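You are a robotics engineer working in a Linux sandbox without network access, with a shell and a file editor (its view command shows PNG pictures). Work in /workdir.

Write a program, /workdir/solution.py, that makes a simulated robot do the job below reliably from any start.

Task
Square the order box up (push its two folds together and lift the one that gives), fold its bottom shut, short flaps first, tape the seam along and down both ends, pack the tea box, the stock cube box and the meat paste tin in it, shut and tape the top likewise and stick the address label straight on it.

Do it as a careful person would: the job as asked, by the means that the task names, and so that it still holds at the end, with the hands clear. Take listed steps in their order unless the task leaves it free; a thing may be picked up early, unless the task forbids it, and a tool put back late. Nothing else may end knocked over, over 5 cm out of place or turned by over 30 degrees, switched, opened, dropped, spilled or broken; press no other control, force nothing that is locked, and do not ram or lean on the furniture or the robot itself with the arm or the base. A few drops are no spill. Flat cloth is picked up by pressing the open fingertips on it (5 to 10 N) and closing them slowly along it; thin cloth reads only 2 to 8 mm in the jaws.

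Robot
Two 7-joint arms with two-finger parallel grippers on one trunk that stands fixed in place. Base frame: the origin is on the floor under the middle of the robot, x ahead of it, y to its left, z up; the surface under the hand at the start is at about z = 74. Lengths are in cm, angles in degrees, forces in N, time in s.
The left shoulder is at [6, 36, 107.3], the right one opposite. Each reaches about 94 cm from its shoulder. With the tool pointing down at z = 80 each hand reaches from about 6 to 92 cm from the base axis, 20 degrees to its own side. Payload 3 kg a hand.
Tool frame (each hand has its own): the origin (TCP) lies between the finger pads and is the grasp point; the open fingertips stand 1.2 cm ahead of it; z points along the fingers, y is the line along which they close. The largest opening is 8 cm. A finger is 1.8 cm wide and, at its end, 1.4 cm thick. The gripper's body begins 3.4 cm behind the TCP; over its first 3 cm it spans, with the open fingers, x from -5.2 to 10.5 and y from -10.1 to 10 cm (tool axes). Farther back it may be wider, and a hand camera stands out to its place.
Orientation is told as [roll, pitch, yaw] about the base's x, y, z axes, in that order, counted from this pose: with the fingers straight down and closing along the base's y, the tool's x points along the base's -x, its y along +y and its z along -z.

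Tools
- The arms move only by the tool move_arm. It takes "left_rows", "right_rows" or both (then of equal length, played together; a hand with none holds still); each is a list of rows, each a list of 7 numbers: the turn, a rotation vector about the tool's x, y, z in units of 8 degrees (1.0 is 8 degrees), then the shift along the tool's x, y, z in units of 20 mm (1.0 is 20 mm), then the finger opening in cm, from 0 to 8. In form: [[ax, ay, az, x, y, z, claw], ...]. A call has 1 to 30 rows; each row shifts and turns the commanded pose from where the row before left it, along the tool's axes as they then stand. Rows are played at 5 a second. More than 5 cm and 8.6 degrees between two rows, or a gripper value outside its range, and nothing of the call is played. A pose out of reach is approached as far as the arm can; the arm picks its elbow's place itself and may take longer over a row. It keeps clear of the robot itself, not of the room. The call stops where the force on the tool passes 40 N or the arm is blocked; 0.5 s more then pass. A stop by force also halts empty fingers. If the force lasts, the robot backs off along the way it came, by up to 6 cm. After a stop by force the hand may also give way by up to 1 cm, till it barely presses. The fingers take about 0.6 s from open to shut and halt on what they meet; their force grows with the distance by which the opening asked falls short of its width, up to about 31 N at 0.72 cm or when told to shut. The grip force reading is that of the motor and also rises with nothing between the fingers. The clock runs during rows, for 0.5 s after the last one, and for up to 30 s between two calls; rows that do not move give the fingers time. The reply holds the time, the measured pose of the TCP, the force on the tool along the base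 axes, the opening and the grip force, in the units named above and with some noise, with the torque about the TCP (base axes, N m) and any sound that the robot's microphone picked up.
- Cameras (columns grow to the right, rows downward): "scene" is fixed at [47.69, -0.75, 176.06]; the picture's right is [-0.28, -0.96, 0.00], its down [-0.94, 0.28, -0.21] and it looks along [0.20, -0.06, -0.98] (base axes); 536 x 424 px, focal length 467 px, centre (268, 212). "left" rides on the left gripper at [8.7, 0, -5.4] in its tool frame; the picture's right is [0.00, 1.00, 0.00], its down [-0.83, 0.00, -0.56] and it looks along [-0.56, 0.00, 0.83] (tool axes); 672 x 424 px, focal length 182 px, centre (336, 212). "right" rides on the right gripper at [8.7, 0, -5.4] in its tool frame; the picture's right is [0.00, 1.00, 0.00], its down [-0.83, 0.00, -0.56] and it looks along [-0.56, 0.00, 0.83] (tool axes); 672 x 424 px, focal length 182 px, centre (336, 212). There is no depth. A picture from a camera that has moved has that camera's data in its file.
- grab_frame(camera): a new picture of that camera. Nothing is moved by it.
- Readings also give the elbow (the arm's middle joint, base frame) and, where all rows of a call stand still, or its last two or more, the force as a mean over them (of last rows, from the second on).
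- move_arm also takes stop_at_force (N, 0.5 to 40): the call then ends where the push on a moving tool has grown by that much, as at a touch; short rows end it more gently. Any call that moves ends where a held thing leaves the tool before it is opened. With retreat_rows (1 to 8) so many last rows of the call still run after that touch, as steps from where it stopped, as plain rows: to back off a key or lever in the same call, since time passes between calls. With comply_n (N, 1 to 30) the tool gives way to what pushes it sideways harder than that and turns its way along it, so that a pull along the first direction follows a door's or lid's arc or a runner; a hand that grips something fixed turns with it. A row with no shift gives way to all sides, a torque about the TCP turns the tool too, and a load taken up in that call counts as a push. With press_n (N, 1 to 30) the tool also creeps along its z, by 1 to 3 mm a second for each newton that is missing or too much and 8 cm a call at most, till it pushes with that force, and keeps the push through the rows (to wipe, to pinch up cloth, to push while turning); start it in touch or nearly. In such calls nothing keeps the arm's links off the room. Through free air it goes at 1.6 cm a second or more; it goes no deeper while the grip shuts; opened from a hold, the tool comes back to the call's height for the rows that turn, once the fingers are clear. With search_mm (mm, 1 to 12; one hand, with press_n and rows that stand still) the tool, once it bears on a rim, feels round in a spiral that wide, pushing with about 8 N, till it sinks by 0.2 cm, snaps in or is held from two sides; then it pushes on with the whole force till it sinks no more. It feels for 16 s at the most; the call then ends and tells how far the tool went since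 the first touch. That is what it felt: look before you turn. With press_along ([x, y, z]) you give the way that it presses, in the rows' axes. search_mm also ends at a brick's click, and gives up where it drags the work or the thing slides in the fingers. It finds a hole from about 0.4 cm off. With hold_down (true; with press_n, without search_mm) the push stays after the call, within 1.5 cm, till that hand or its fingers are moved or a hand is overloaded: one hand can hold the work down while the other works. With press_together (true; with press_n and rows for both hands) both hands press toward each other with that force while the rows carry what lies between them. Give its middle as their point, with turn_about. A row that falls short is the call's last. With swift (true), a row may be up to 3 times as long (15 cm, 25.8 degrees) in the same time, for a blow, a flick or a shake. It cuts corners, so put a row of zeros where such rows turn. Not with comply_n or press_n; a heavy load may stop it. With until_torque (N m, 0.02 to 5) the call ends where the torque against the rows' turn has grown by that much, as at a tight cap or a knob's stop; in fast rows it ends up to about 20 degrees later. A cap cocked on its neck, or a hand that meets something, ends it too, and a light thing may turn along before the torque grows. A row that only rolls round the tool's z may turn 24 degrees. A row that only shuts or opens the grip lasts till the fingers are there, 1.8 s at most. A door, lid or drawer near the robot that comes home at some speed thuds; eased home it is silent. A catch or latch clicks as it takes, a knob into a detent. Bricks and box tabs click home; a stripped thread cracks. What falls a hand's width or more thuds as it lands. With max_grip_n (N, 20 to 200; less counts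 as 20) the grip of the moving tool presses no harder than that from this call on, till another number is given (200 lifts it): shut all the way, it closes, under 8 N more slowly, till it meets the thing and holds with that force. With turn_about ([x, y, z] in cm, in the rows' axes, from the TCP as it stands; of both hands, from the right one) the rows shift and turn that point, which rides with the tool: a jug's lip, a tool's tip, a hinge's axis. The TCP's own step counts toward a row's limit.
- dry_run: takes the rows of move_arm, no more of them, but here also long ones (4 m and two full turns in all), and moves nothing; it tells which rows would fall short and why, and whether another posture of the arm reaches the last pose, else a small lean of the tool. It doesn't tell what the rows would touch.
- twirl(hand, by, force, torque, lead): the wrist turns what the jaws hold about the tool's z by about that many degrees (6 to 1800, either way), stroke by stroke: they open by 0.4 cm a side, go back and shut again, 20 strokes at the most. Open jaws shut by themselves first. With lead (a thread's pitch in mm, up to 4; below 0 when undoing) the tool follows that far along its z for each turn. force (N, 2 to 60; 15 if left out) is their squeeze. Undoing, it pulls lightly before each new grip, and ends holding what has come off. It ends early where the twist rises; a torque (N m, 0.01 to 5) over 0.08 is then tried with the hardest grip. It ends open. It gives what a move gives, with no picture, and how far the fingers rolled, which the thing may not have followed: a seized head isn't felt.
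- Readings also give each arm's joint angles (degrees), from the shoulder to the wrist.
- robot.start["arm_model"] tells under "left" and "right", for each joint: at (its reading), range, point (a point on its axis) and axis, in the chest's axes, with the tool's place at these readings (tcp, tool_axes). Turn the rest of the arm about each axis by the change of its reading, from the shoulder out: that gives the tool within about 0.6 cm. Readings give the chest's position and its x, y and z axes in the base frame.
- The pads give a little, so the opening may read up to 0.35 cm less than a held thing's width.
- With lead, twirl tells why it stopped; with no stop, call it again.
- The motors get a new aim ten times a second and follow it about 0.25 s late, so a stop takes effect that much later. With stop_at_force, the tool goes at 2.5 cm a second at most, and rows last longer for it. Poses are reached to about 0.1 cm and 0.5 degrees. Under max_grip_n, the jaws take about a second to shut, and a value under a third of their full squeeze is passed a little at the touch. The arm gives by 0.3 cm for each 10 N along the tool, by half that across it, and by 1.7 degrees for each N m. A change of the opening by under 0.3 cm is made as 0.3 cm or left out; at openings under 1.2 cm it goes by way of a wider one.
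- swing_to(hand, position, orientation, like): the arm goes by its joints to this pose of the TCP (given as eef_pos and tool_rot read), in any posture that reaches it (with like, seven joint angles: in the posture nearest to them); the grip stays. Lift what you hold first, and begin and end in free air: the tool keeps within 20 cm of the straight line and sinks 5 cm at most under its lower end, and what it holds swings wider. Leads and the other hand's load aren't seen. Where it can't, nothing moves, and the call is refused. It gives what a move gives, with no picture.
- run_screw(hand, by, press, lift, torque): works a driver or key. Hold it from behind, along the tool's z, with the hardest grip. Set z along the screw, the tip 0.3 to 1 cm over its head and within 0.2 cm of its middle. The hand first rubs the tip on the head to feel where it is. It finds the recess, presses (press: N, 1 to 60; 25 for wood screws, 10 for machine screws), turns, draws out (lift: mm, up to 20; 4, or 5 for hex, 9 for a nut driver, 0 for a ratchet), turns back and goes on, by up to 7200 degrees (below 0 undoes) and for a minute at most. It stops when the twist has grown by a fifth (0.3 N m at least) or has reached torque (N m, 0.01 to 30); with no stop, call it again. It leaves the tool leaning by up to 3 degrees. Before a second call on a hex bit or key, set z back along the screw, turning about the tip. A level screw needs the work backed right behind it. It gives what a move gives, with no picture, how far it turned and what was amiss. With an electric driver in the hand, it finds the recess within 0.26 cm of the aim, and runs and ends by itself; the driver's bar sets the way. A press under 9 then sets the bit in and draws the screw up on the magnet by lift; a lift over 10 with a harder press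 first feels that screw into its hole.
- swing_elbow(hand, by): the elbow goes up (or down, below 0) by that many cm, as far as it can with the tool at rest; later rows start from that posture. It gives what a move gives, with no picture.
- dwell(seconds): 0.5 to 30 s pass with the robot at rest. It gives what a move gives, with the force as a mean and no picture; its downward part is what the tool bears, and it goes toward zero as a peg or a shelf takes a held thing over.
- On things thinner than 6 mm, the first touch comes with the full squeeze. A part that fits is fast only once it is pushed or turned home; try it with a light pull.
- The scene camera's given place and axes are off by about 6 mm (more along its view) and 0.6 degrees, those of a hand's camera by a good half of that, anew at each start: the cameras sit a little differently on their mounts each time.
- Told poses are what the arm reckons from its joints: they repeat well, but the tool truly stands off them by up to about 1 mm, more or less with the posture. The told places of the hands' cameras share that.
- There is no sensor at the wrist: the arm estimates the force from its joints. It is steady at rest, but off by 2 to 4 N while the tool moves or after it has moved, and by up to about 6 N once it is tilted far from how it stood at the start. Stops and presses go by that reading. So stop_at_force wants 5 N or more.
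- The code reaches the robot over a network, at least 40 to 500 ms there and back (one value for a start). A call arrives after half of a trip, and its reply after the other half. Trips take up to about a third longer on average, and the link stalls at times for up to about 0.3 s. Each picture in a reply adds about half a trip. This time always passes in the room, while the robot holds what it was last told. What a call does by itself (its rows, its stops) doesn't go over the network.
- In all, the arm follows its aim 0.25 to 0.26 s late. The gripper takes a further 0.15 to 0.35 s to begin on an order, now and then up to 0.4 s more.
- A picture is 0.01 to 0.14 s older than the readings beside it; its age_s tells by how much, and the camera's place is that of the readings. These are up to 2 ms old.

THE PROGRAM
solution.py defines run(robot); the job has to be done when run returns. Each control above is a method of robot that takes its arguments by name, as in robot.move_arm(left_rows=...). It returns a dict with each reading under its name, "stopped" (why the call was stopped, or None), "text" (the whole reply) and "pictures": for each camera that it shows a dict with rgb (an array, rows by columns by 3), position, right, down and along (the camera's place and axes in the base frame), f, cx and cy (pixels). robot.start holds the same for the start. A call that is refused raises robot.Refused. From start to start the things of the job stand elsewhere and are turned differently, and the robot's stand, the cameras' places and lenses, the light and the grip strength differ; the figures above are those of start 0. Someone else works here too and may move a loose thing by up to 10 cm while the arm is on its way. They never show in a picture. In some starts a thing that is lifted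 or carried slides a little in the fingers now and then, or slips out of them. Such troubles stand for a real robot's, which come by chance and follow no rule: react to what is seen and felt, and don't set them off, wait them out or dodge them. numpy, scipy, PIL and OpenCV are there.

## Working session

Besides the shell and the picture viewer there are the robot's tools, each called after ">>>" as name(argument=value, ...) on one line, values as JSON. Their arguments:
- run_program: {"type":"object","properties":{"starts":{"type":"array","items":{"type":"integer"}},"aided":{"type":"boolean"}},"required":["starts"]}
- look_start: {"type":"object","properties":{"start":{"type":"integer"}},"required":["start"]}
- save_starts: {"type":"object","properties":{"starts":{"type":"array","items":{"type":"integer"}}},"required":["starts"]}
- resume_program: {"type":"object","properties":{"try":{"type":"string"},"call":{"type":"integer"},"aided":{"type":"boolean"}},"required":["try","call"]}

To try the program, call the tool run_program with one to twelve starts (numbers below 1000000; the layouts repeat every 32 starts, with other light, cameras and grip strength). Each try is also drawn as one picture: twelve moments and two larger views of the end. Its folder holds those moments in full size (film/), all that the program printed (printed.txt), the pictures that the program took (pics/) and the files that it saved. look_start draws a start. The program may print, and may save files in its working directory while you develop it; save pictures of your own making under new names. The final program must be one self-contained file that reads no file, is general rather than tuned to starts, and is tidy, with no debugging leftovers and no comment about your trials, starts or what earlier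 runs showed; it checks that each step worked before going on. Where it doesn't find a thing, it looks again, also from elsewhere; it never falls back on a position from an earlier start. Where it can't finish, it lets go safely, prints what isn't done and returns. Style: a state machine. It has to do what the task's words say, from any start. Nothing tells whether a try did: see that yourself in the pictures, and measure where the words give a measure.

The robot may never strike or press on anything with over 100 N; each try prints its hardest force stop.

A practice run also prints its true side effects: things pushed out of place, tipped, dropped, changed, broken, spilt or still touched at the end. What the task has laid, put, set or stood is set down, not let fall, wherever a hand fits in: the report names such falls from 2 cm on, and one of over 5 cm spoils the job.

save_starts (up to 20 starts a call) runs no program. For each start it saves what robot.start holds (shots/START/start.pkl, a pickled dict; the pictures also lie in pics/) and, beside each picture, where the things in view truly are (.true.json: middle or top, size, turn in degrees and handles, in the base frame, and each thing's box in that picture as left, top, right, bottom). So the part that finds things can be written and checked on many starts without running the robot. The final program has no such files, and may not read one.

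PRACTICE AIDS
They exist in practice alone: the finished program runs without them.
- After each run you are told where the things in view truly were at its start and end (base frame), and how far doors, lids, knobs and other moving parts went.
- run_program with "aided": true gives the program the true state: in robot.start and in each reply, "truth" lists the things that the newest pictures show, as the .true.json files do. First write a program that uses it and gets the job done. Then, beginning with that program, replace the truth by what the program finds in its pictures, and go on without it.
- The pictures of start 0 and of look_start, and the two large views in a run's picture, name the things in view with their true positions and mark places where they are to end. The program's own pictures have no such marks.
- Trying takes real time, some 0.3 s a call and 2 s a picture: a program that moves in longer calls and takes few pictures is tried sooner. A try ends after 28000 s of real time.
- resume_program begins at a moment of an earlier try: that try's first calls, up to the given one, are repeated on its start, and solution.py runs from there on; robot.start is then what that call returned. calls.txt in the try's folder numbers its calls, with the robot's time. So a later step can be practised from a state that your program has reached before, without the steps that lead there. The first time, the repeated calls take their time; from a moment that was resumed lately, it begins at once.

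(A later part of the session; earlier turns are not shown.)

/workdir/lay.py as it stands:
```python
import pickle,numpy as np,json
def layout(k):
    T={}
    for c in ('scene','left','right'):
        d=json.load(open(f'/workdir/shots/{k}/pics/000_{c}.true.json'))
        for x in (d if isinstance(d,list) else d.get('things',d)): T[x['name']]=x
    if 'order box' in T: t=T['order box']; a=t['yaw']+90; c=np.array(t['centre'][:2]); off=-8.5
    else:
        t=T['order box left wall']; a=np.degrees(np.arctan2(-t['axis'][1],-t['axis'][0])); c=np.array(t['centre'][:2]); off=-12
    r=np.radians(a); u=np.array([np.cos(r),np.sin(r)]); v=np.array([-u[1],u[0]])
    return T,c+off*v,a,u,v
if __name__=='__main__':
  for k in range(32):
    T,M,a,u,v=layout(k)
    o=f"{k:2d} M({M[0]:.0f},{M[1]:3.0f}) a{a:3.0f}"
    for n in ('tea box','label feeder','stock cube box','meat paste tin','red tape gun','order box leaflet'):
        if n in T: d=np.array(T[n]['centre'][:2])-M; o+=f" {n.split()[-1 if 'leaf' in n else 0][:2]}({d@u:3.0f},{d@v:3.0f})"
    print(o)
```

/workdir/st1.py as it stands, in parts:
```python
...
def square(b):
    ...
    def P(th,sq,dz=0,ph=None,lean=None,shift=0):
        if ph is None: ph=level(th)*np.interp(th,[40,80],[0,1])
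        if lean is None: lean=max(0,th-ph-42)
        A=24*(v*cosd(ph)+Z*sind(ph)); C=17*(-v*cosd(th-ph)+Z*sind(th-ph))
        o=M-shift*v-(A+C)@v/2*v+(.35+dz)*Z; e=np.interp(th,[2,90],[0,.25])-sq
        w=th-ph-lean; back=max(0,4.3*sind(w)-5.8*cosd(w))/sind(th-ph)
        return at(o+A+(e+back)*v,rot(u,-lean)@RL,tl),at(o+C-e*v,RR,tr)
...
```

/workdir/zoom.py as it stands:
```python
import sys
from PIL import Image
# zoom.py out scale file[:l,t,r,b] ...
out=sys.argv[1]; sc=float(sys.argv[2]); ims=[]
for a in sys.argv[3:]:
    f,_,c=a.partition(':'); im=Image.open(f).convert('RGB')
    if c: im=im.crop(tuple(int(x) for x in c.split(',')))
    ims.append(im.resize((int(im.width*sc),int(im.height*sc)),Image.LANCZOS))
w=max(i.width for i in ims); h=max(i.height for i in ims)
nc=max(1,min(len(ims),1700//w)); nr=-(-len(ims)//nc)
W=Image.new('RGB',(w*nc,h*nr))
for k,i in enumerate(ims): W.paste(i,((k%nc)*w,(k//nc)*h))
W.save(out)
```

>>> resume_program(try="runs/029_start2", call=115, aided=true)

```text
start 2: the program ran to its end; ended at 276 s after 20 calls; force stops 0; side effects: order box back bottom is still touched; order gun is still touched; picture: runs/030_start2/film.png
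truly, at the start (base frame, cm): order box middle [66.0, 3.9, 74.2], turned -78.0 degrees; tea box middle [62.3, 26.2, 76.0], turned -25.0 degrees; order box inside top [61.6, 3.0, 82.8], turned -78.0 degrees; stock cube box middle [71.2, -34.9, 75.4], turned -179.0 degrees; meat paste tin middle [55.9, -30.9, 75.9], turned -151.0 degrees; address label middle [80.3, 27.4, 81.5], turned -104.0 degrees; order box left wall middle [65.3, 7.3, 74.9], turned to 2.0 degrees (shut 90.0, open 0.0); order box left bottom flap middle [56.5, 5.5, 74.9], turned to 0.0 degrees (shut 90.0, open 0.0); order box left top flap middle [74.1, 9.1, 74.9], turned to 0.0 degrees (shut 90.0, open 0.0); order box back bottom flap middle [60.2, -14.7, 75.2], turned to 0.0 degrees (shut 90.0, open 0.0); order box right bottom flap middle [61.3, -18.0, 74.5], turned to -0.0 degrees (shut 90.0, open 0.0); label feeder middle [82.8, 26.7, 77.7], turned -104.0 degrees; order box back wall middle [69.4, -12.8, 75.2], turned to 178.0 degrees (shut 90.0, open 0.0); order box front bottom flap middle [56.8, 2.0, 74.2], turned to 0.0 degrees (shut 90.0, open 0.0); order box right wall middle [70.1, -16.2, 74.5], turned to 2.0 degrees (shut 90.0, open 0.0); order box front top flap middle [75.2, 5.7, 74.2], turned to 0.0 degrees (shut 90.0, open 0.0)
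truly, at the end (base frame, cm): order box middle [67.9, -15.0, 87.6], turned 3.0 degrees; tea box middle [62.3, 26.2, 76.0], turned -25.0 degrees; order box inside top [67.5, -6.3, 92.1], turned 3.0 degrees; stock cube box middle [71.2, -34.9, 75.4], turned -179.0 degrees; meat paste tin middle [55.9, -30.9, 75.9], turned -151.0 degrees; address label middle [80.3, 27.4, 81.5], turned -104.0 degrees; order box back bottom flap middle [67.9, -1.9, 92.7], turned to 90.2 degrees (shut 90.0, open 0.0); red tape gun middle [44.9, -5.9, 101.3], turned 1.0 degrees; order box back wall middle [67.7, 2.4, 87.6], turned to 92.3 degrees (shut 90.0, open 0.0); order box right bottom flap middle [75.6, -5.8, 92.3], turned to 90.0 degrees (shut 90.0, open 0.0); order box front bottom flap middle [67.7, -10.7, 92.7], turned to 90.2 degrees (shut 90.0, open 0.0); order box left bottom flap middle [59.9, -6.8, 92.3], turned to 90.0 degrees (shut 90.0, open 0.0); order box right wall middle [80.0, -5.7, 87.6], turned to 87.7 degrees (shut 90.0, open 0.0); order box left wall middle [55.6, -6.8, 87.6], turned to 87.7 degrees (shut 90.0, open 0.0); order box left top flap middle [55.6, -6.8, 78.7], turned to 0.0 degrees (shut 90.0, open 0.0); order box front top flap middle [67.9, -14.9, 78.3], turned to 0.6 degrees (shut 90.0, open 0.0)
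truly, parts that move: order box left wall turns from 90 (shut) to 0 (open) degrees: 2 at the start, 2 to 87.8 on the way, 87.7 at the end; order box left bottom flap turns from 90 (shut) to 0 (open) degrees: 0 at the start, 0 to 90 on the way, 90 at the end; order box left top flap turns from 90 (shut) to 0 (open) degrees: 0 at the start, 0 to 0 on the way, 0 at the end; order box back bottom flap turns from 90 (shut) to 0 (open) degrees: 0 at the start, 0 to 90.3 on the way, 90.2 at the end; order box right bottom flap turns from 90 (shut) to 0 (open) degrees: -0 at the start, -0 to 90 on the way, 90 at the end; order box back wall turns from 90 (shut) to 0 (open) degrees: 178 at the start, 92.2 to 178 on the way, 92.3 at the end; order box front bottom flap turns from 90 (shut) to 0 (open) degrees: 0 at the start, 0 to 90.3 on the way, 90.2 at the end; order box right wall turns from 90 (shut) to 0 (open) degrees: 2 at the start, 2 to 87.8 on the way, 87.7 at the end
242 l[68.9,0.5,94.3] F[2,-1,0] w6.0 stopped in row 4 (left hand): the force on the tool changed by as much as was asked; the c
243 l[69.0,0.5,94.3] F[2,-1,5] w6.0 
   >> heard: rip
254 r[38.6,-6.1,100.4] F[5,1,4] w2.2 
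257 r[36.8,-6.0,98.8] F[5,1,-1] w2.2 
260 r[37.9,-6.1,98.8] F[1,1,-2] w2.2 
wall -12.881192782382577
263 r[38.0,-6.0,93.8] F[5,1,-2] w2.2 
   down t263 F [2 0 6] [ 5  1 -2]     bbf90 fbf90 lbf90 lw88 rbf90  ([67.8, -15.0, 87.6], 3.0, 90)
266 r[39.8,-6.1,97.3] F[5,1,-4] w2.2 
268 r[41.8,-6.0,99.6] F[4,2,-5] w2.2 
269 r[43.5,-6.1,101.0] F[3,2,-4] w2.2 
271 r[45.0,-6.0,102.0] F[5,3,-2] w2.2 
   >> heard: snap
272 r[46.5,-6.0,102.9] F[2,1,-3] w2.2 
274 r[44.7,-6.1,102.9] F[6,1,-2] w2.2 
   away t274 F [2 0 6] [ 6  1 -2]     bbf90 fbf90 lbf90 lw88 rbf90  ([67.9, -15.0, 87.6], 3.0, 90)
276 r[41.6,-6.1,102.8] F[6,1,-4] w2.2 
   away t276 F [2 0 6] [ 6  1 -4]     bbf90 fbf90 lbf90 lw88 rbf90  ([67.9, -15.0, 87.6], 3.0, 90)
```

```bash
cd /workdir; python3 zoom.py v/a.png 1.25 $(ls runs/030_start2/pics/*_left.png | tail -3) runs/030_start2/film/11*
```

```text
(no output)
```

View /workdir/v/a.png

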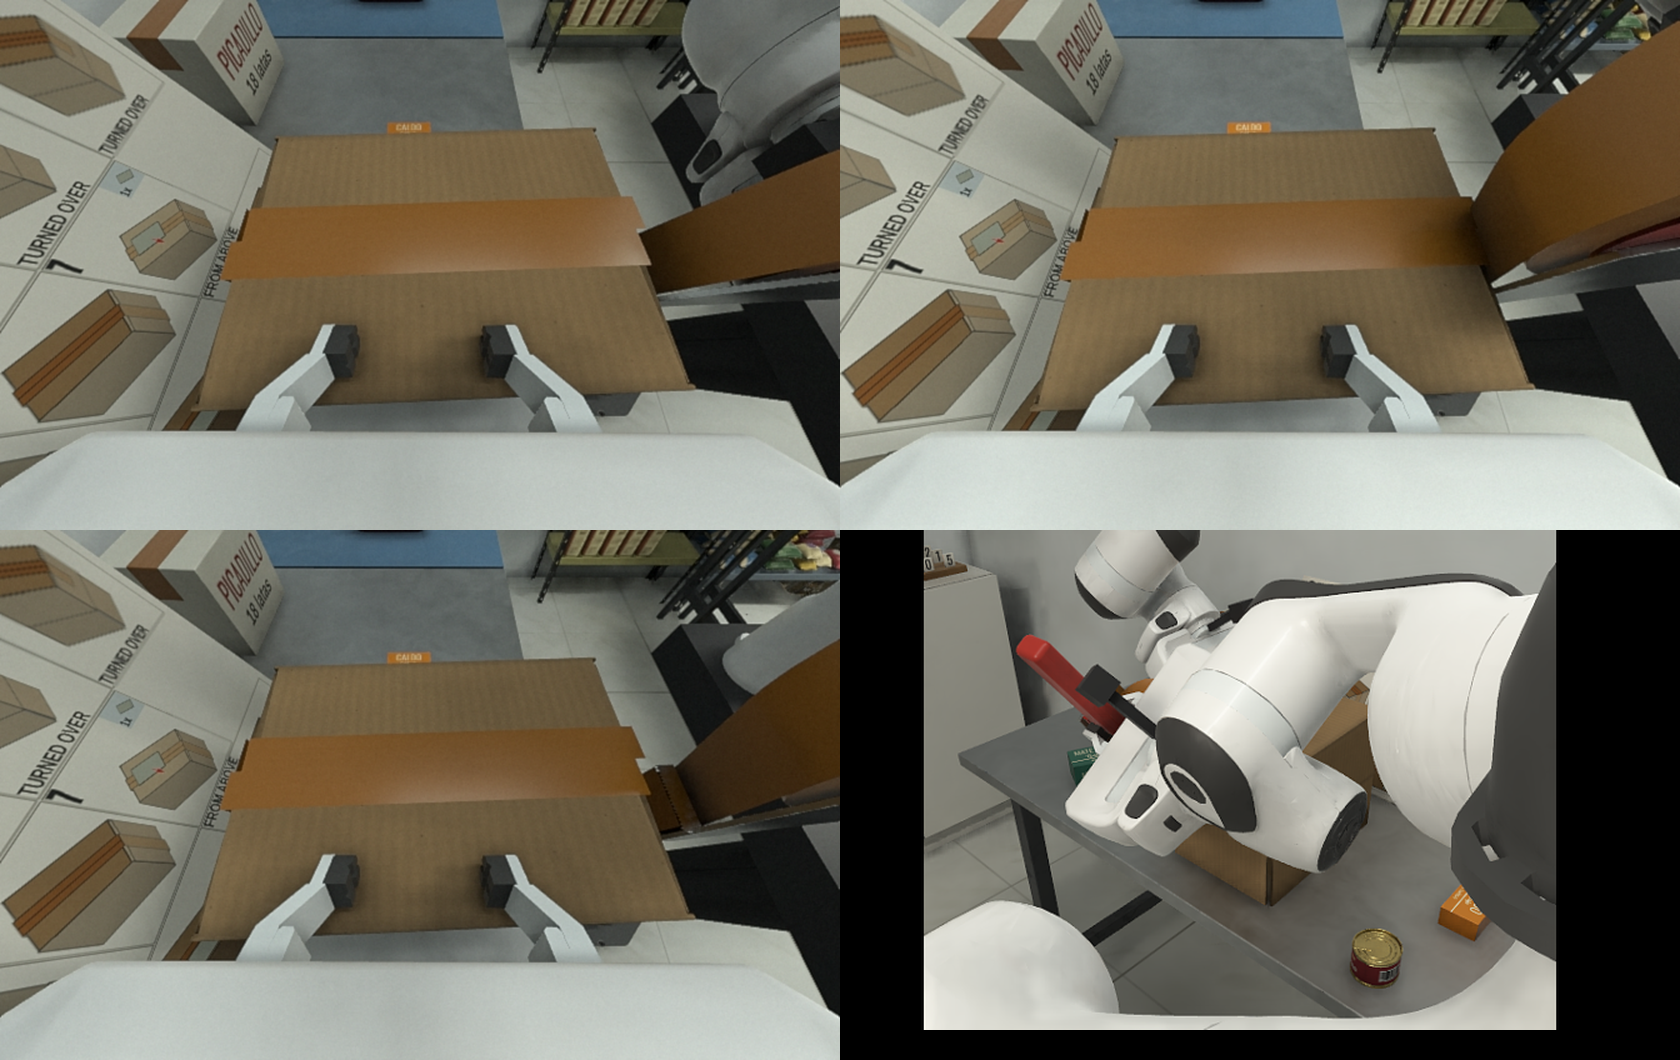

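```bash
cd /workdir
python3 - <<'EOF'
from lay import *
import cv2
for k in range(32):
    T,M,a,u,v=layout(k); o=f'{k:2d} '
    for n in ('tea box','label feeder','address label','stock cube box','meat paste tin'):
        if n not in T: o+=' -'; continue
        t=T[n]; d=np.array(t['centre'][:2])-M; P=cv2.boxPoints(((d@u,d@v),tuple(t['size'][:2]),t['yaw']-a))
        if 'tin' in n: P=np.array([[d@u+2.7*np.cos(x),d@v+2.7*np.sin(x)] for x in np.arange(0,6.3,.3)])
        Q=np.vstack([np.linspace(P[i-1],P[i],20) for i in range(len(P))])
        w=11 if 'label' in n else 4
        m=np.abs(Q[:,0])<w; m2=np.abs(Q[:,0])<2
        o+=f" {n[:3]} {np.abs(Q[m,1]).min()-20.5:4.1f}" if m.any() else ' '*9
        if 'feeder' in n: o+=f"/{np.abs(Q[m2,1]).min()-20.5:4.1f}" if m2.any() else '     '
    print(o, 'ob' if 'order box' in T else '')
EOF
```

```text
 0           lab 11.8      add 14.3          mea  5.9 ob
 1  tea  2.5 lab 11.1/15.2 add 11.2                   ob
 2  tea  5.4                        sto  7.4          ob
 3  tea 10.6                        sto  0.9          
 4  tea  5.0                        sto  1.1          ob
 5           lab  2.5/ 2.5 add  4.5 sto  4.8          ob
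 6           lab 12.2/16.1 add 14.9 sto  4.9          
 7  tea  2.6 -          sto  5.2          
 8  tea  6.4 lab 10.5      add 12.7                   ob
 9  tea  3.3 lab 11.7      add  7.5                   ob
10  tea  5.1 lab 10.5      add 12.7 sto  4.3          ob
11  tea 13.9 lab  7.4      add  9.7 sto  2.7          ob
12  tea  7.0 lab 16.1      add 18.1 sto  4.3 mea  2.2 ob
13           lab 10.5      add 12.7                   ob
14  tea  2.6 lab  4.4      add  6.6          mea  4.2 
15           lab 10.5      add 12.7          mea  4.2 ob
16  tea 14.5               add 12.0                   ob
17  tea 10.6 lab 13.0      add 15.3 sto  1.3          ob
18  tea  4.6                                 mea  0.1 ob
19  tea 16.5 lab 10.5      add 12.7 sto  3.9          
20  tea  7.5               add 14.2                   ob
21  tea 18.5 lab 10.5      add 12.7 sto  1.5          ob
22           lab 12.9/19.3 add 14.1 sto  5.5          ob
23           lab  1.8      add  2.7 sto  2.3          ob
24  tea 10.5 lab  7.8      add  9.7 sto  4.8          ob
25  tea  0.7 lab 10.5      add 12.7                   
26  tea  9.1 lab 10.5      add 12.7 sto  4.3          
27                                  sto  9.1          ob
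28           lab  7.1/12.1 add  7.3          mea  6.5 ob
29           lab  3.3/ 4.2 add  4.8 sto  2.1 mea  1.4 ob
30           lab  5.1      add  6.0          mea  5.1 ob
31  tea 14.1 lab  3.0      add  5.2                   ob
```

```bash
cd /workdir; ls; cat lib1.py
```

```text
e.py
e_square.py
kin.py
lay.py
lib0.py
lib1.py
pics
pl.sh
runs
shots
solution.py
st1.py
start0
tab.py
tab2.py
v
vis.py
zoom.py
import numpy as np, time
from scipy.spatial.transform import Rotation as Rot
X,Y,Z=np.eye(3)
R0=np.diag([-1.,1.,-1.])
HANDS=('left','right')
def rpy2R(rpy): return Rot.from_euler('xyz',rpy,degrees=True).as_matrix()@R0
def unit(v): v=np.array(v,float); return v/np.linalg.norm(v)
def rot(axis,deg): return Rot.from_rotvec(unit(axis)*np.radians(deg)).as_matrix()
def sind(a): return np.sin(np.radians(a))
def cosd(a): return np.cos(np.radians(a))
def head(a): return np.array([cosd(a),sind(a),0])
def frame(z,x=None,y=None):
    z=unit(z)
    if y is not None:
        y=np.array(y,float); y=unit(y-z*(y@z)); x=np.cross(y,z)
    else:
        x=np.array(x,float); x=unit(x-z*(x@z)); y=np.cross(z,x)
    return np.column_stack([x,y,z])
def at(point,R,tool): return (np.array(point,float)-R@np.array(tool,float),R)
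def look(cam,target,right):
    al=unit(np.array(target,float)-cam); r=np.array(right,float); r=unit(r-al*(r@al)); d=np.cross(al,r)
    Ct=np.column_stack([[0,1,0],[-0.8273,0,-0.5617],[-0.5617,0,0.8273]])
    u,_,vt=np.linalg.svd(np.column_stack([r,d,al])@Ct.T); R=u@vt
    return at(cam,R,[8.7,0,-5.4])
class Bot:
    def __init__(s,robot):
        s.r=robot; s.last=robot.start; s.claw={h:min(8,robot.start[h+'_width']) for h in HANDS}
        s.truth={}; s.note(robot.start); s.cmd={h:s.pose(h) for h in HANDS}; s.quiet=False
    def note(s,o):
        if 'left_eef_pos' in o: s.last=o
        for x in o.get('truth') or []: s.truth[x['name']]=x
        return o
    def pose(s,h): return np.array(s.last[h+'_eef_pos'],float), rpy2R(s.last[h+'_tool_rot'])
    def force(s,h): return np.array(s.last[h+'_wrist_force'])
    def steps(s,h,wps,v,w):
        p,R=s.cmd[h]; out=[]
        for q,Q in wps:
            n=max(1,int(np.ceil(max(np.linalg.norm(q-p)/v,np.degrees(Rot.from_matrix(R.T@Q).magnitude())/w)-1e-6)))
            out.append(n); p,R=q,Q
        return out
    def move(s,left=None,right=None,v=4.,w=8.,claw=None,**kw):
        W={h:[(np.array(p,float),R) for p,R in x] for h,x in (('left',left),('right',right)) if x}
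        k=max(len(x) for x in W.values())
        W={h:x+[x[-1]]*(k-len(x)) for h,x in W.items()}
        N=np.max([s.steps(h,x,v,w) for h,x in W.items()],0); P={}
        for h,x in W.items():
            if claw is not None: s.claw[h]=claw[h] if isinstance(claw,dict) else claw
            p,R=s.cmd[h]; P[h]=[]
            for (q,Q),n in zip(x,N):
                rv=Rot.from_matrix(R.T@Q).as_rotvec()
                P[h]+=[(p+(q-p)*i/n,R@Rot.from_rotvec(rv*i/n).as_matrix()) for i in range(1,n+1)]; p,R=q,Q
        for i in range(0,sum(N),30):
            rows={}
            for h in W:
                p,R=s.cmd[h]; rows[h+'_rows']=r=[]
                for q,Q in P[h][i:i+30]:
                    r.append([float(x) for x in [*np.degrees(Rot.from_matrix(R.T@Q).as_rotvec())/8,*(R.T@(q-p)/2),s.claw[h]]]); p,R=q,Q
                s.cmd[h]=(p,R)
            o=s.note(s.r.move_arm(**rows,**kw))
            if o['stopped'] or 'press_n' in kw:
                for h in W: s.cmd[h]=s.pose(h)
            if any(np.linalg.norm(s.pose(h)[0]-s.cmd[h][0])>2.5 for h in W):
                s.show(*W); s.joints(*W); raise RuntimeError('short: '+o['text'][:600])
            extra=[l for l in o['text'].split('\n') if not l.startswith(('left','right','chest','clock','stop'))]
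            if extra: print('   >>',' | '.join(extra)[:300])
            if o['stopped']: break
        if not s.quiet: s.show(*W)
        return o
    def go(s,h,wps,**kw): return s.move(**{h:wps},**kw)
    def by(s,h,d,**kw): return s.go(h,[(s.cmd[h][0]+d,s.cmd[h][1])],**kw)
    def grip(s,h,w,n=1,**kw): return s.go(h,[s.cmd[h]]*n,claw=w,**kw)
    def show(s,*H):
        o=s.last; t=f"{o['clock']:.0f}"
        for h in H:
            e=s.pose(h)[0]-s.cmd[h][0]
            t+=f" {h[0]}{np.round(o[h+'_eef_pos'],1).tolist()} F{np.round(o[h+'_wrist_force']).astype(int).tolist()} w{o[h+'_width']:.1f}".replace(', ',',')
            if np.linalg.norm(e)>.3: t+=f' ERR{np.round(e,1)}'
        print(t,(o['stopped'] or '')[:90])
    def joints(s,*H):
        for h in H or HANDS: print('   q',h[0],np.round(s.last[h+'_joint angles']).astype(int).tolist())
    def pic(s,c): return s.note(s.r.grab_frame(camera=c))['pictures'][c]
    def state(s):
        T=s.truth; o=''
        for n,t in sorted(T.items()):
            if 'now' in t and abs(t['now'])>1.5 and n not in('order box back wall','order box right wall'): o+=''.join(w[0] for w in n.split()[2:])+f"{t['now']:.0f} "
        t=T.get('order box')
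        print('   ',o,t and (t['centre'],t['yaw'],t['tilt']))
```

```bash
cd /workdir; cat st1.py; cat e.py; cat lay.py; cat vis.py; cat zoom.py; cat pl.sh
```

```text
def rep(b,s):
    b.pic('scene'); print('  ',s,'t%.0f'%b.last['clock'],'F',np.round(b.force('left')).astype(int),np.round(b.force('right')).astype(int),(b.last['stopped'] or '')[:30],end=''); b.state()
def both(b,L,**kw): return b.move([x[0] for x in L],[x[1] for x in L],**kw)
def square(b):
    t=b.truth['order box']; u=head(t['yaw']+90); v=np.cross(Z,u)
    M=np.array(t['centre'])-8.5*v; M[2]=74
    RL=frame(-Z,x=v); RR=frame(-Z,x=-v)
    tl=[-.9,0,1.2]; tr=[-.9,0,1.0]
    level=lambda th: np.degrees(np.arctan2(17*sind(th),24+17*cosd(th)))
    def P(th,sq,dz=0,ph=None,lean=None,shift=0):
        if ph is None: ph=level(th)*np.interp(th,[40,80],[0,1])
        if lean is None: lean=max(0,th-ph-42)
        A=24*(v*cosd(ph)+Z*sind(ph)); C=17*(-v*cosd(th-ph)+Z*sind(th-ph))
        o=M-shift*v-(A+C)@v/2*v+(.35+dz)*Z; e=np.interp(th,[2,90],[0,.25])-sq
        w=th-ph-lean; back=max(0,4.3*sind(w)-5.8*cosd(w))/sind(th-ph)
        return at(o+A+(e+back)*v,rot(u,-lean)@RL,tl),at(o+C-e*v,RR,tr)
    both(b,[P(2,-.8,12)],claw=4)
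    both(b,[P(2,-.8,2),P(2,-.8)],v=1.5)
    both(b,[P(2,.4),P(7,.4),P(7,.9)],v=.2); rep(b,'push')
    both(b,[P(x,np.interp(x,[7,25],[.9,.4])) for x in np.linspace(7,131,22)[1:]],v=1.2); rep(b,'over')
    both(b,[P(120,.4),P(110,.4),P(103,.4,ph=30,shift=1),P(98,.4,ph=20,lean=36,shift=2),P(92,.4,ph=10,lean=30,shift=3),P(86,.4,ph=4,lean=20,shift=3),P(80,.4,ph=0,lean=10,shift=3)],v=1.2); rep(b,'down')
    both(b,[P(80,-2,ph=0,lean=10,shift=3),P(80,-3,3,ph=0,lean=0,shift=3)],v=.5); rep(b,'free')
    b.move([(b.cmd['left'][0]+14*Z,RL)],[(b.cmd['right'][0]+2*Z-3*v,RR)]); rep(b,'up')
def swing(b,h,pose,like=None):
    p,R=pose; kw={'like':like} if like else {}
    o=b.note(b.r.swing_to(hand=h,position=p.tolist(),orientation=Rot.from_matrix(R@R0).as_euler('xyz',degrees=True).tolist(),**kw)); b.cmd[h]=(p,R)
    if o['stopped']: b.show(h)
def standing(b):
    """centre on the table, direction to the left wall"""
    for c in ('scene','left','right'): b.pic(c)
    T=b.truth; t=T['order box']; e=head(t['yaw']+180); l=np.array(T['order box left wall']['centre']); r=np.array(T['order box right wall']['centre'])
    M=(l+r)/2; M[2]=74; return M,unit((l-r)*[1,1,0])
def run(robot):
    b=Bot(robot); b.quiet=False; b.claw['right']=0
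    M=np.array([67.0,-6,74.]); e=X; l=Y
    G=lambda x,z,t=0: at(M+x*e+z*Z,rot(l,-t)@frame(l,x=Z),[-17.25,-3.3,0])
    b.by('left',-1.5*Z,v=.1,stop_at_force=6); b.by('left',-.3*Z)
    b.go('right',[G(-11,19.9,40),G(-11.5,19.7,60),G(-12.2,19.6,78)],v=.4,w=5)
    b.go('right',[G(-13.5,19.4,78),G(-14,18.6,78),G(-14,18,78)],v=.3); b.cmd['right']=b.pose('right')
    b.go('right',[G(-12.8,18,78)],v=.1,stop_at_force=6); p,R=b.pose('right'); w=(p+R@[-17.25,-3.3,0])[0]-M[0]; print('wall',w)
    b.go('right',[G(w+.15,18,78),G(w+.15,13,78)],v=.5); rep(b,'down'); b.pic('left')
    for t in (65,55,48,42,36,30,24):
        o=b.go('right',[G(w,13,t)],v=.5,w=3)
        if 'snap' in o['text'] or b.last['right_width']>2.4: break
    b.pic('left')
    b.go('right',[G(w-2,13,t)],v=.5); rep(b,'away')
    b.go('right',[G(w-5,13,t)],v=.5); rep(b,'away'); b.pic('left')
import pickle,numpy as np,json
def layout(k):
    T={}
    for c in ('scene','left','right'):
        d=json.load(open(f'/workdir/shots/{k}/pics/000_{c}.true.json'))
        for x in (d if isinstance(d,list) else d.get('things',d)): T[x['name']]=x
    if 'order box' in T: t=T['order box']; a=t['yaw']+90; c=np.array(t['centre'][:2]); off=-8.5
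    else:
        t=T['order box left wall']; a=np.degrees(np.arctan2(-t['axis'][1],-t['axis'][0])); c=np.array(t['centre'][:2]); off=-12
    r=np.radians(a); u=np.array([np.cos(r),np.sin(r)]); v=np.array([-u[1],u[0]])
    return T,c+off*v,a,u,v
if __name__=='__main__':
  for k in range(32):
    T,M,a,u,v=layout(k)
    o=f"{k:2d} M({M[0]:.0f},{M[1]:3.0f}) a{a:3.0f}"
    for n in ('tea box','label feeder','stock cube box','meat paste tin','red tape gun','order box leaflet'):
        if n in T: d=np.array(T[n]['centre'][:2])-M; o+=f" {n.split()[-1 if 'leaf' in n else 0][:2]}({d@u:3.0f},{d@v:3.0f})"
    print(o)
import json,numpy as np,cv2
from PIL import Image
def load(f):
    f=f.replace('.png',''); d=json.load(open(f+'.json')); d={k:np.array(v) for k,v in d.items()}; d['rgb']=np.array(Image.open(f+'.png').convert('RGB')); return d
def proj(c,P):
    q=np.asarray(P,float)-c['position']; z=q@c['along']
    return np.stack([c['cx']+c['f']*(q@c['right'])/z,c['cy']+c['f']*(q@c['down'])/z],-1)
def ortho(c,o,a,b,ra,rb,s):
    A,B=np.meshgrid(np.arange(ra[0],ra[1],1/s),np.arange(rb[0],rb[1],1/s))
    P=np.array(o)+A[...,None]*np.array(a)+B[...,None]*np.array(b)
    uv=(proj(c,P)-.5).astype(np.float32)
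    im=cv2.remap(c['rgb'],uv[...,0],uv[...,1],cv2.INTER_CUBIC)
    return im
def grid(im,ra,rb,s,step=2):
    im=im.copy(); ov=im.copy()
    for x in np.arange(np.ceil(ra[0]/step)*step,ra[1],step):
        k=int((x-ra[0])*s); cv2.line(ov,(k,0),(k,im.shape[0]),(0,255,255),1)
    for x in np.arange(np.ceil(rb[0]/step)*step,rb[1],step):
        k=int((x-rb[0])*s); cv2.line(ov,(0,k),(im.shape[1],k),(0,255,255),1)
    im=cv2.addWeighted(ov,.35,im,.65,0)
    for x in np.arange(np.ceil(ra[0]/step)*step,ra[1],step): cv2.putText(im,f'{x:g}',(int((x-ra[0])*s)+2,12),0,.4,(0,0,255))
    for x in np.arange(np.ceil(rb[0]/step)*step,rb[1],step): cv2.putText(im,f'{x:g}',(2,int((x-rb[0])*s)-2),0,.4,(0,0,255))
    return im
import sys
from PIL import Image
# zoom.py out scale file[:l,t,r,b] ...
out=sys.argv[1]; sc=float(sys.argv[2]); ims=[]
for a in sys.argv[3:]:
    f,_,c=a.partition(':'); im=Image.open(f).convert('RGB')
    if c: im=im.crop(tuple(int(x) for x in c.split(',')))
    ims.append(im.resize((int(im.width*sc),int(im.height*sc)),Image.LANCZOS))
w=max(i.width for i in ims); h=max(i.height for i in ims)
nc=max(1,min(len(ims),1700//w)); nr=-(-len(ims)//nc)
W=Image.new('RGB',(w*nc,h*nr))
for k,i in enumerate(ims): W.paste(i,((k%nc)*w,(k//nc)*h))
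W.save(out)
ls runs/$1*/pics | grep png | tr '\n' ' '
```

```bash
cd /workdir; for n in 019 022 023 029; do echo "=== $n"; sed -n '/^def standing/,$p' runs/${n}_start2/solution.py | tail -n +5; done; cat kin.py
```

```text
=== 019
=== 022
    M=(l+r)/2; M[2]=74; return M,unit((l-r)*[1,1,0])
def run(robot):
    b=Bot(robot); b.quiet=True
    M,e=standing(b); f=np.cross(e,Z); print(M,e)
    HS=18.25
    def S(a,r,gap=0,up=0):
        out=[]
        for s in (1,-1):
            o=s*e; R=rot(np.cross(Z,o),np.interp(a,[100,130],[12,0]))@frame(-Z,x=-f*cosd(28)+o*sind(28))
            ty=-np.sign(R[:,1]@o)
            d=Z*cosd(a)-o*sind(a); n=o*cosd(a)+Z*sind(a)
            w=np.interp(a,[70,100],[5.4,4.0]); x=np.interp(a,[70,100],[0,.9])
            out.append(at(M+HS*Z+12*o+r*d+(.35+gap)*n+up*Z-2*f,R,[x,ty*w,1.2]))
        return out
    for h,p in zip(HANDS,S(0,6,2,7)): swing(b,h,p)
    both(b,[S(0,6,2)],claw=8,v=2)
    fold=[S(a,6-a/90) for a in range(0,91,10)]+[S(100,4.8),S(110,4.5),S(120,4.2),S(128,4)]
    back=[S(a,4.5) for a in range(120,39,-10)]
    both(b,fold,v=1); rep(b,128)
    robot.dwell(seconds=30); robot.dwell(seconds=30); rep(b,'held')
    both(b,back,v=1); rep(b,'back')
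    both(b,fold[5:],v=1); rep(b,128)
    for a in (135,142,150,158,165):
        both(b,[S(a,3.8)],v=.3,stop_at_force=12); rep(b,a)
        if b.last['stopped']: break
    both(b,back,v=1); rep(b,'back')
    robot.dwell(seconds=30); rep(b,'later')
=== 023
    M=(l+r)/2; M[2]=74; return M,unit((l-r)*[1,1,0])
def run(robot):
    b=Bot(robot); b.quiet=True
    b.move([(b.cmd['left'][0]+12*Z,b.cmd['left'][1])],[(b.cmd['right'][0]+12*Z,b.cmd['right'][1])])
    M,e=standing(b); f=np.cross(e,Z); print(M,e)
    T=b.truth['order box']; P0=np.array(T['centre']); P0[2]=74+27.1-2
    b.go('left',[(np.array([55,25,115]),R0)])
    R=frame(-Z,y=-f)
    swing(b,'right',(P0+8*Z,R))
    b.go('right',[(P0,R)],claw=4,v=2); b.grip('right',0,2)
    M2=np.array([67,-6,74.]); tot=90+np.degrees(np.arctan2(e[0],e[1]))
    b.go('right',[(M+(M2-M)*k+rot(Z,tot*k)@(P0-M)+.0*Z,rot(Z,tot*k)@R) for k in np.linspace(0,1,16)[1:]],v=1.5)
    b.grip('right',4,2); b.by('right',6*Z); rep(b,'free')
    M,e=standing(b); print(M,e)
    if e[0]<0: e=-e
    l=np.cross(Z,e); HL=18.6
    def F(a,r,gap=0,up=0):
        out=[]
        for s in (1,-1):
            o=s*l; R=rot(np.cross(Z,o),25)@frame(-Z,x=o)
            d=Z*cosd(a)-o*sind(a); n=o*cosd(a)+Z*sind(a)
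            out.append(at(M+HL*Z+8.5*o+r*d+(.35+gap)*n+up*Z,R,[np.interp(a,[55,75],[-.9,.9]),0,1.2]))
        return out
    for h,p in zip(HANDS,F(0,6,3,6)): swing(b,h,p)
    b.joints()
    both(b,[F(0,6,2)],claw=5,v=2)
    both(b,[F(a,6-a/40) for a in range(0,61,10)],v=1,stop_at_force=15); rep(b,60)
    both(b,[F(a,6-a/40) for a in range(70,91,10)],v=1); rep(b,90)
    both(b,[F(98,3.75)],v=1); rep(b,98)
    both(b,[F(a,4) for a in range(80,19,-10)],v=1); rep(b,'back')
    both(b,[F(20,4,3,10)],v=3); rep(b,'up')
    swing(b,'right',(np.array([55,-45,105.]),R0))
    swing(b,'left',(M+30*Z-8*e,frame(-Z,x=-e))); b.grip('left',8)
    b.go('left',[at(M+(HL+.35)*Z-8*e,frame(-Z,x=-e),[0,0,1.2])],v=1); rep(b,'hold')
    b.by('left',-.3*Z); rep(b,'hold')
    b.pic('right'); t=b.truth['red tape gun']; g=head(t['yaw']); G=np.array(t['handles'][0])+4.5*g; RG=frame(-Z,x=-g)
    b.go('right',[(G+10*Z,RG)],claw=6); b.go('right',[(G,RG)],v=2); b.grip('right',0,2); b.by('right',25*Z,v=2.5); b.show('right')
    RV=frame(l,x=Z)
    b.go('right',[at(M+15*e-25*l+28*Z,RV,[-19.2,-3.3,0])],v=2.5,w=6); b.joints(); b.show('right')
    b.go('right',[at(M+16*e+24*Z,RV,[-19.2,-3.3,0])],v=2.5,w=6); b.joints(); b.show('right'); rep(b,'ready'); b.pic('left'); b.pic('right')
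=== 029
    M=(l+r)/2; M[2]=74; return M,unit((l-r)*[1,1,0])
def run(robot):
    b=Bot(robot); b.quiet=False; b.claw['left']=8
    b.cmd['left']=(b.cmd['left'][0]-.45*Z,b.cmd['left'][1])
    M=np.array([66.95,-6,74.]); e=X; l=Y
    def gun():
        b.pic('right'); t=b.truth['red tape gun']; p,R=b.pose('right'); print('    gun',np.round(R.T@(np.array(t['centre'])-p),1),np.round(R.T@(np.array(t['handles'][0])-p),1),t['foot_top_z'],p[2],b.last['right_width'])
    p,R=b.cmd['left']; b.go('left',[at(p+R@[.9,0,1.2]-.55*Z,rot(l,-25)@R,[.9,0,1.2])],w=4)
    g=head(16); P=np.array([61.8,-56.9,76.9])+6.1*g; RG=frame(-Z,x=-g)
    b.quiet=True
    b.go('right',[(P+10*Z,RG)],claw=4); b.go('right',[(P,RG)],v=2); b.grip('right',0,2); b.by('right',25*Z,v=2.5)
    b.go('right',[(np.array([62,-36,114]),frame(l,x=Z))],v=2.5,w=6)
    L=[17.5]
    G=lambda x,z,t=0: at(M+x*e+z*Z,rot(l,-t)@frame(l,x=Z),[-L[0],-3.3,0])
    p=G(15.5,14); b.go('right',[(p[0]-22*l,p[1]),p],v=2.5); b.quiet=False; b.go('right',[G(15,13.5)]); gun(); rep(b,'far')
    b.go('right',[G(12.7,13.5)],v=.5)
    b.go('right',[G(12.7,18.3)],v=.5)
    b.go('right',[G(12.7,19.7),G(12.5,20.2),G(12,20.4,10)],v=.4,w=4)
    b.go('right',[G(12,19.2,10)],v=.1,stop_at_force=6); p,R=b.pose('right'); top=(p+R@[-L[0],-3.3,0])[2]-74; print('top',top); gun()
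    L[0]+=top-20.1
    b.go('right',[G(12,19.95,10),G(10,19.9,18),G(6,19.9,20)],v=.5); rep(b,'top'); gun()
    if b.last['right_width']>2.45: return
    b.quiet=True; R=frame(-Z,x=-e)
    lp=b.cmd['left']; b.go('left',[(lp[0]+4*Z,lp[1]),(lp[0]+5*Z+22*l,R)],v=2)
    RH=frame(-l*sind(55)-Z*cosd(55),x=Z); H=lambda z,y=6: at(M+2*e+y*l+z*Z,RH,[-.9,0,1.2])
    b.go('left',[(b.cmd['left'][0],frame(-Z,x=-l)),H(22,14),H(20.5),H(18.3)],v=2,claw=6); b.quiet=False
    b.go('right',[G(-2,19.9,20)],v=.7,w=4)
    b.go('right',[G(-10,19.9,20)],v=.7); b.pic('left')
    b.go('right',[G(-11,19.7,40),G(-11.5,19.5,60),G(-12.2,19.4,78)],v=.4,w=5); gun()
    b.go('right',[G(-13.5,19.3,78),G(-13.9,18.6,78),G(-13.9,18,78)],v=.3); b.pic('left')
    b.go('right',[G(-12.8,18,78)],v=.1,stop_at_force=6); p,R=b.pose('right'); w=(p+R@[-L[0],-3.3,0])[0]-M[0]; print('wall',w); gun()
    b.go('right',[G(w+.15,18,78),G(w+.15,13,78)],v=.5); rep(b,'down'); gun(); b.joints()
    b.pic('left')
import pickle,numpy as np
from scipy.spatial.transform import Rotation as Rot
from scipy.optimize import least_squares
exec(open('/workdir/lib1.py').read())
S=pickle.load(open('/workdir/shots/2/start.pkl','rb'))
class Arm:
    def __init__(s,h):
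        m=S['arm_model'][h]; s.at=np.array(m['at']); s.lo,s.hi=np.array(m['range']).T; s.pt=np.array(m['point'])+[0,0,107.3]; s.ax=np.array(m['axis']); s.ax/=np.linalg.norm(s.ax,axis=1)[:,None]
        s.tcp=np.array(m['tcp'])+[0,0,107.3]; s.R=R0.copy(); s.h=h
    def fk(s,q,jac=False):
        R=np.eye(3); t=np.zeros(3); P=[]; A=[]
        for i in range(7):
            P.append(R@s.pt[i]+t); A.append(R@s.ax[i])
            Q=Rot.from_rotvec(s.ax[i]*np.radians(q[i]-s.at[i])).as_matrix()
            t=t+R@(s.pt[i]-Q@s.pt[i]); R=R@Q
        p=R@s.tcp+t; P=np.array(P); A=np.array(A)
        if jac: return p,R@s.R,np.vstack([np.cross(A,p-P).T,20*A.T]),P
        return p,R@s.R
    def ik(s,pose,q,n=60,null=.15):
        q=np.array(q,float); mid=(s.lo+s.hi)/2; half=(s.hi-s.lo)/2
        for i in range(n):
            p,R,J,P=s.fk(q,True); e=np.r_[pose[0]-p,20*Rot.from_matrix(pose[1]@R.T).as_rotvec()]
            Ji=J.T@np.linalg.inv(J@J.T+.5*np.eye(6)); x=(q-mid)/half
            d=Ji@e+(np.eye(7)-Ji@J)@(-null*x**5)*(i<n-8)
            d*=min(1,.25/np.abs(d).max()); q=np.clip(q+np.degrees(d),s.lo,s.hi)
        return q,np.linalg.norm(e)
    def margin(s,q): return np.minimum(q-s.lo,s.hi-q).min()
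ARM={h:Arm(h) for h in HANDS}
def track(h,poses,q):
    out=[]
    for P in poses:
        q,e=ARM[h].ik(P,q,30); out.append((q.round().astype(int).tolist(),round(e,1)))
    return out
if __name__=='__main__':
    print(ARM['right'].fk([-20, 59, 13, 24, 11, 123, 5])[0])
    for Mx,My,yaw in ((67,-6,0),(67,-6,-15),(62,-6,0),(67,-14,-10),(72,-10,-20)):
        M=np.array([Mx,My,74.]); e=head(yaw); l=np.cross(Z,e); print(Mx,My,yaw)
        G=lambda x,z,t: at(M+x*e+z*Z,rot(l,-t)@frame(l,x=Z),[-19.2,-3.3,0])
        path=[G(15,22,0),G(13.6,12.5,0),G(12,20,0),G(0,20,0),G(-12,20,0),G(-13.6,18,30),G(-13.6,15,60),G(-13.6,12,70),G(-13.6,12,35)]
        for r in track('right',path,[-12,44,9,94,83,89,42])[1::2]: print('   ',r)
```

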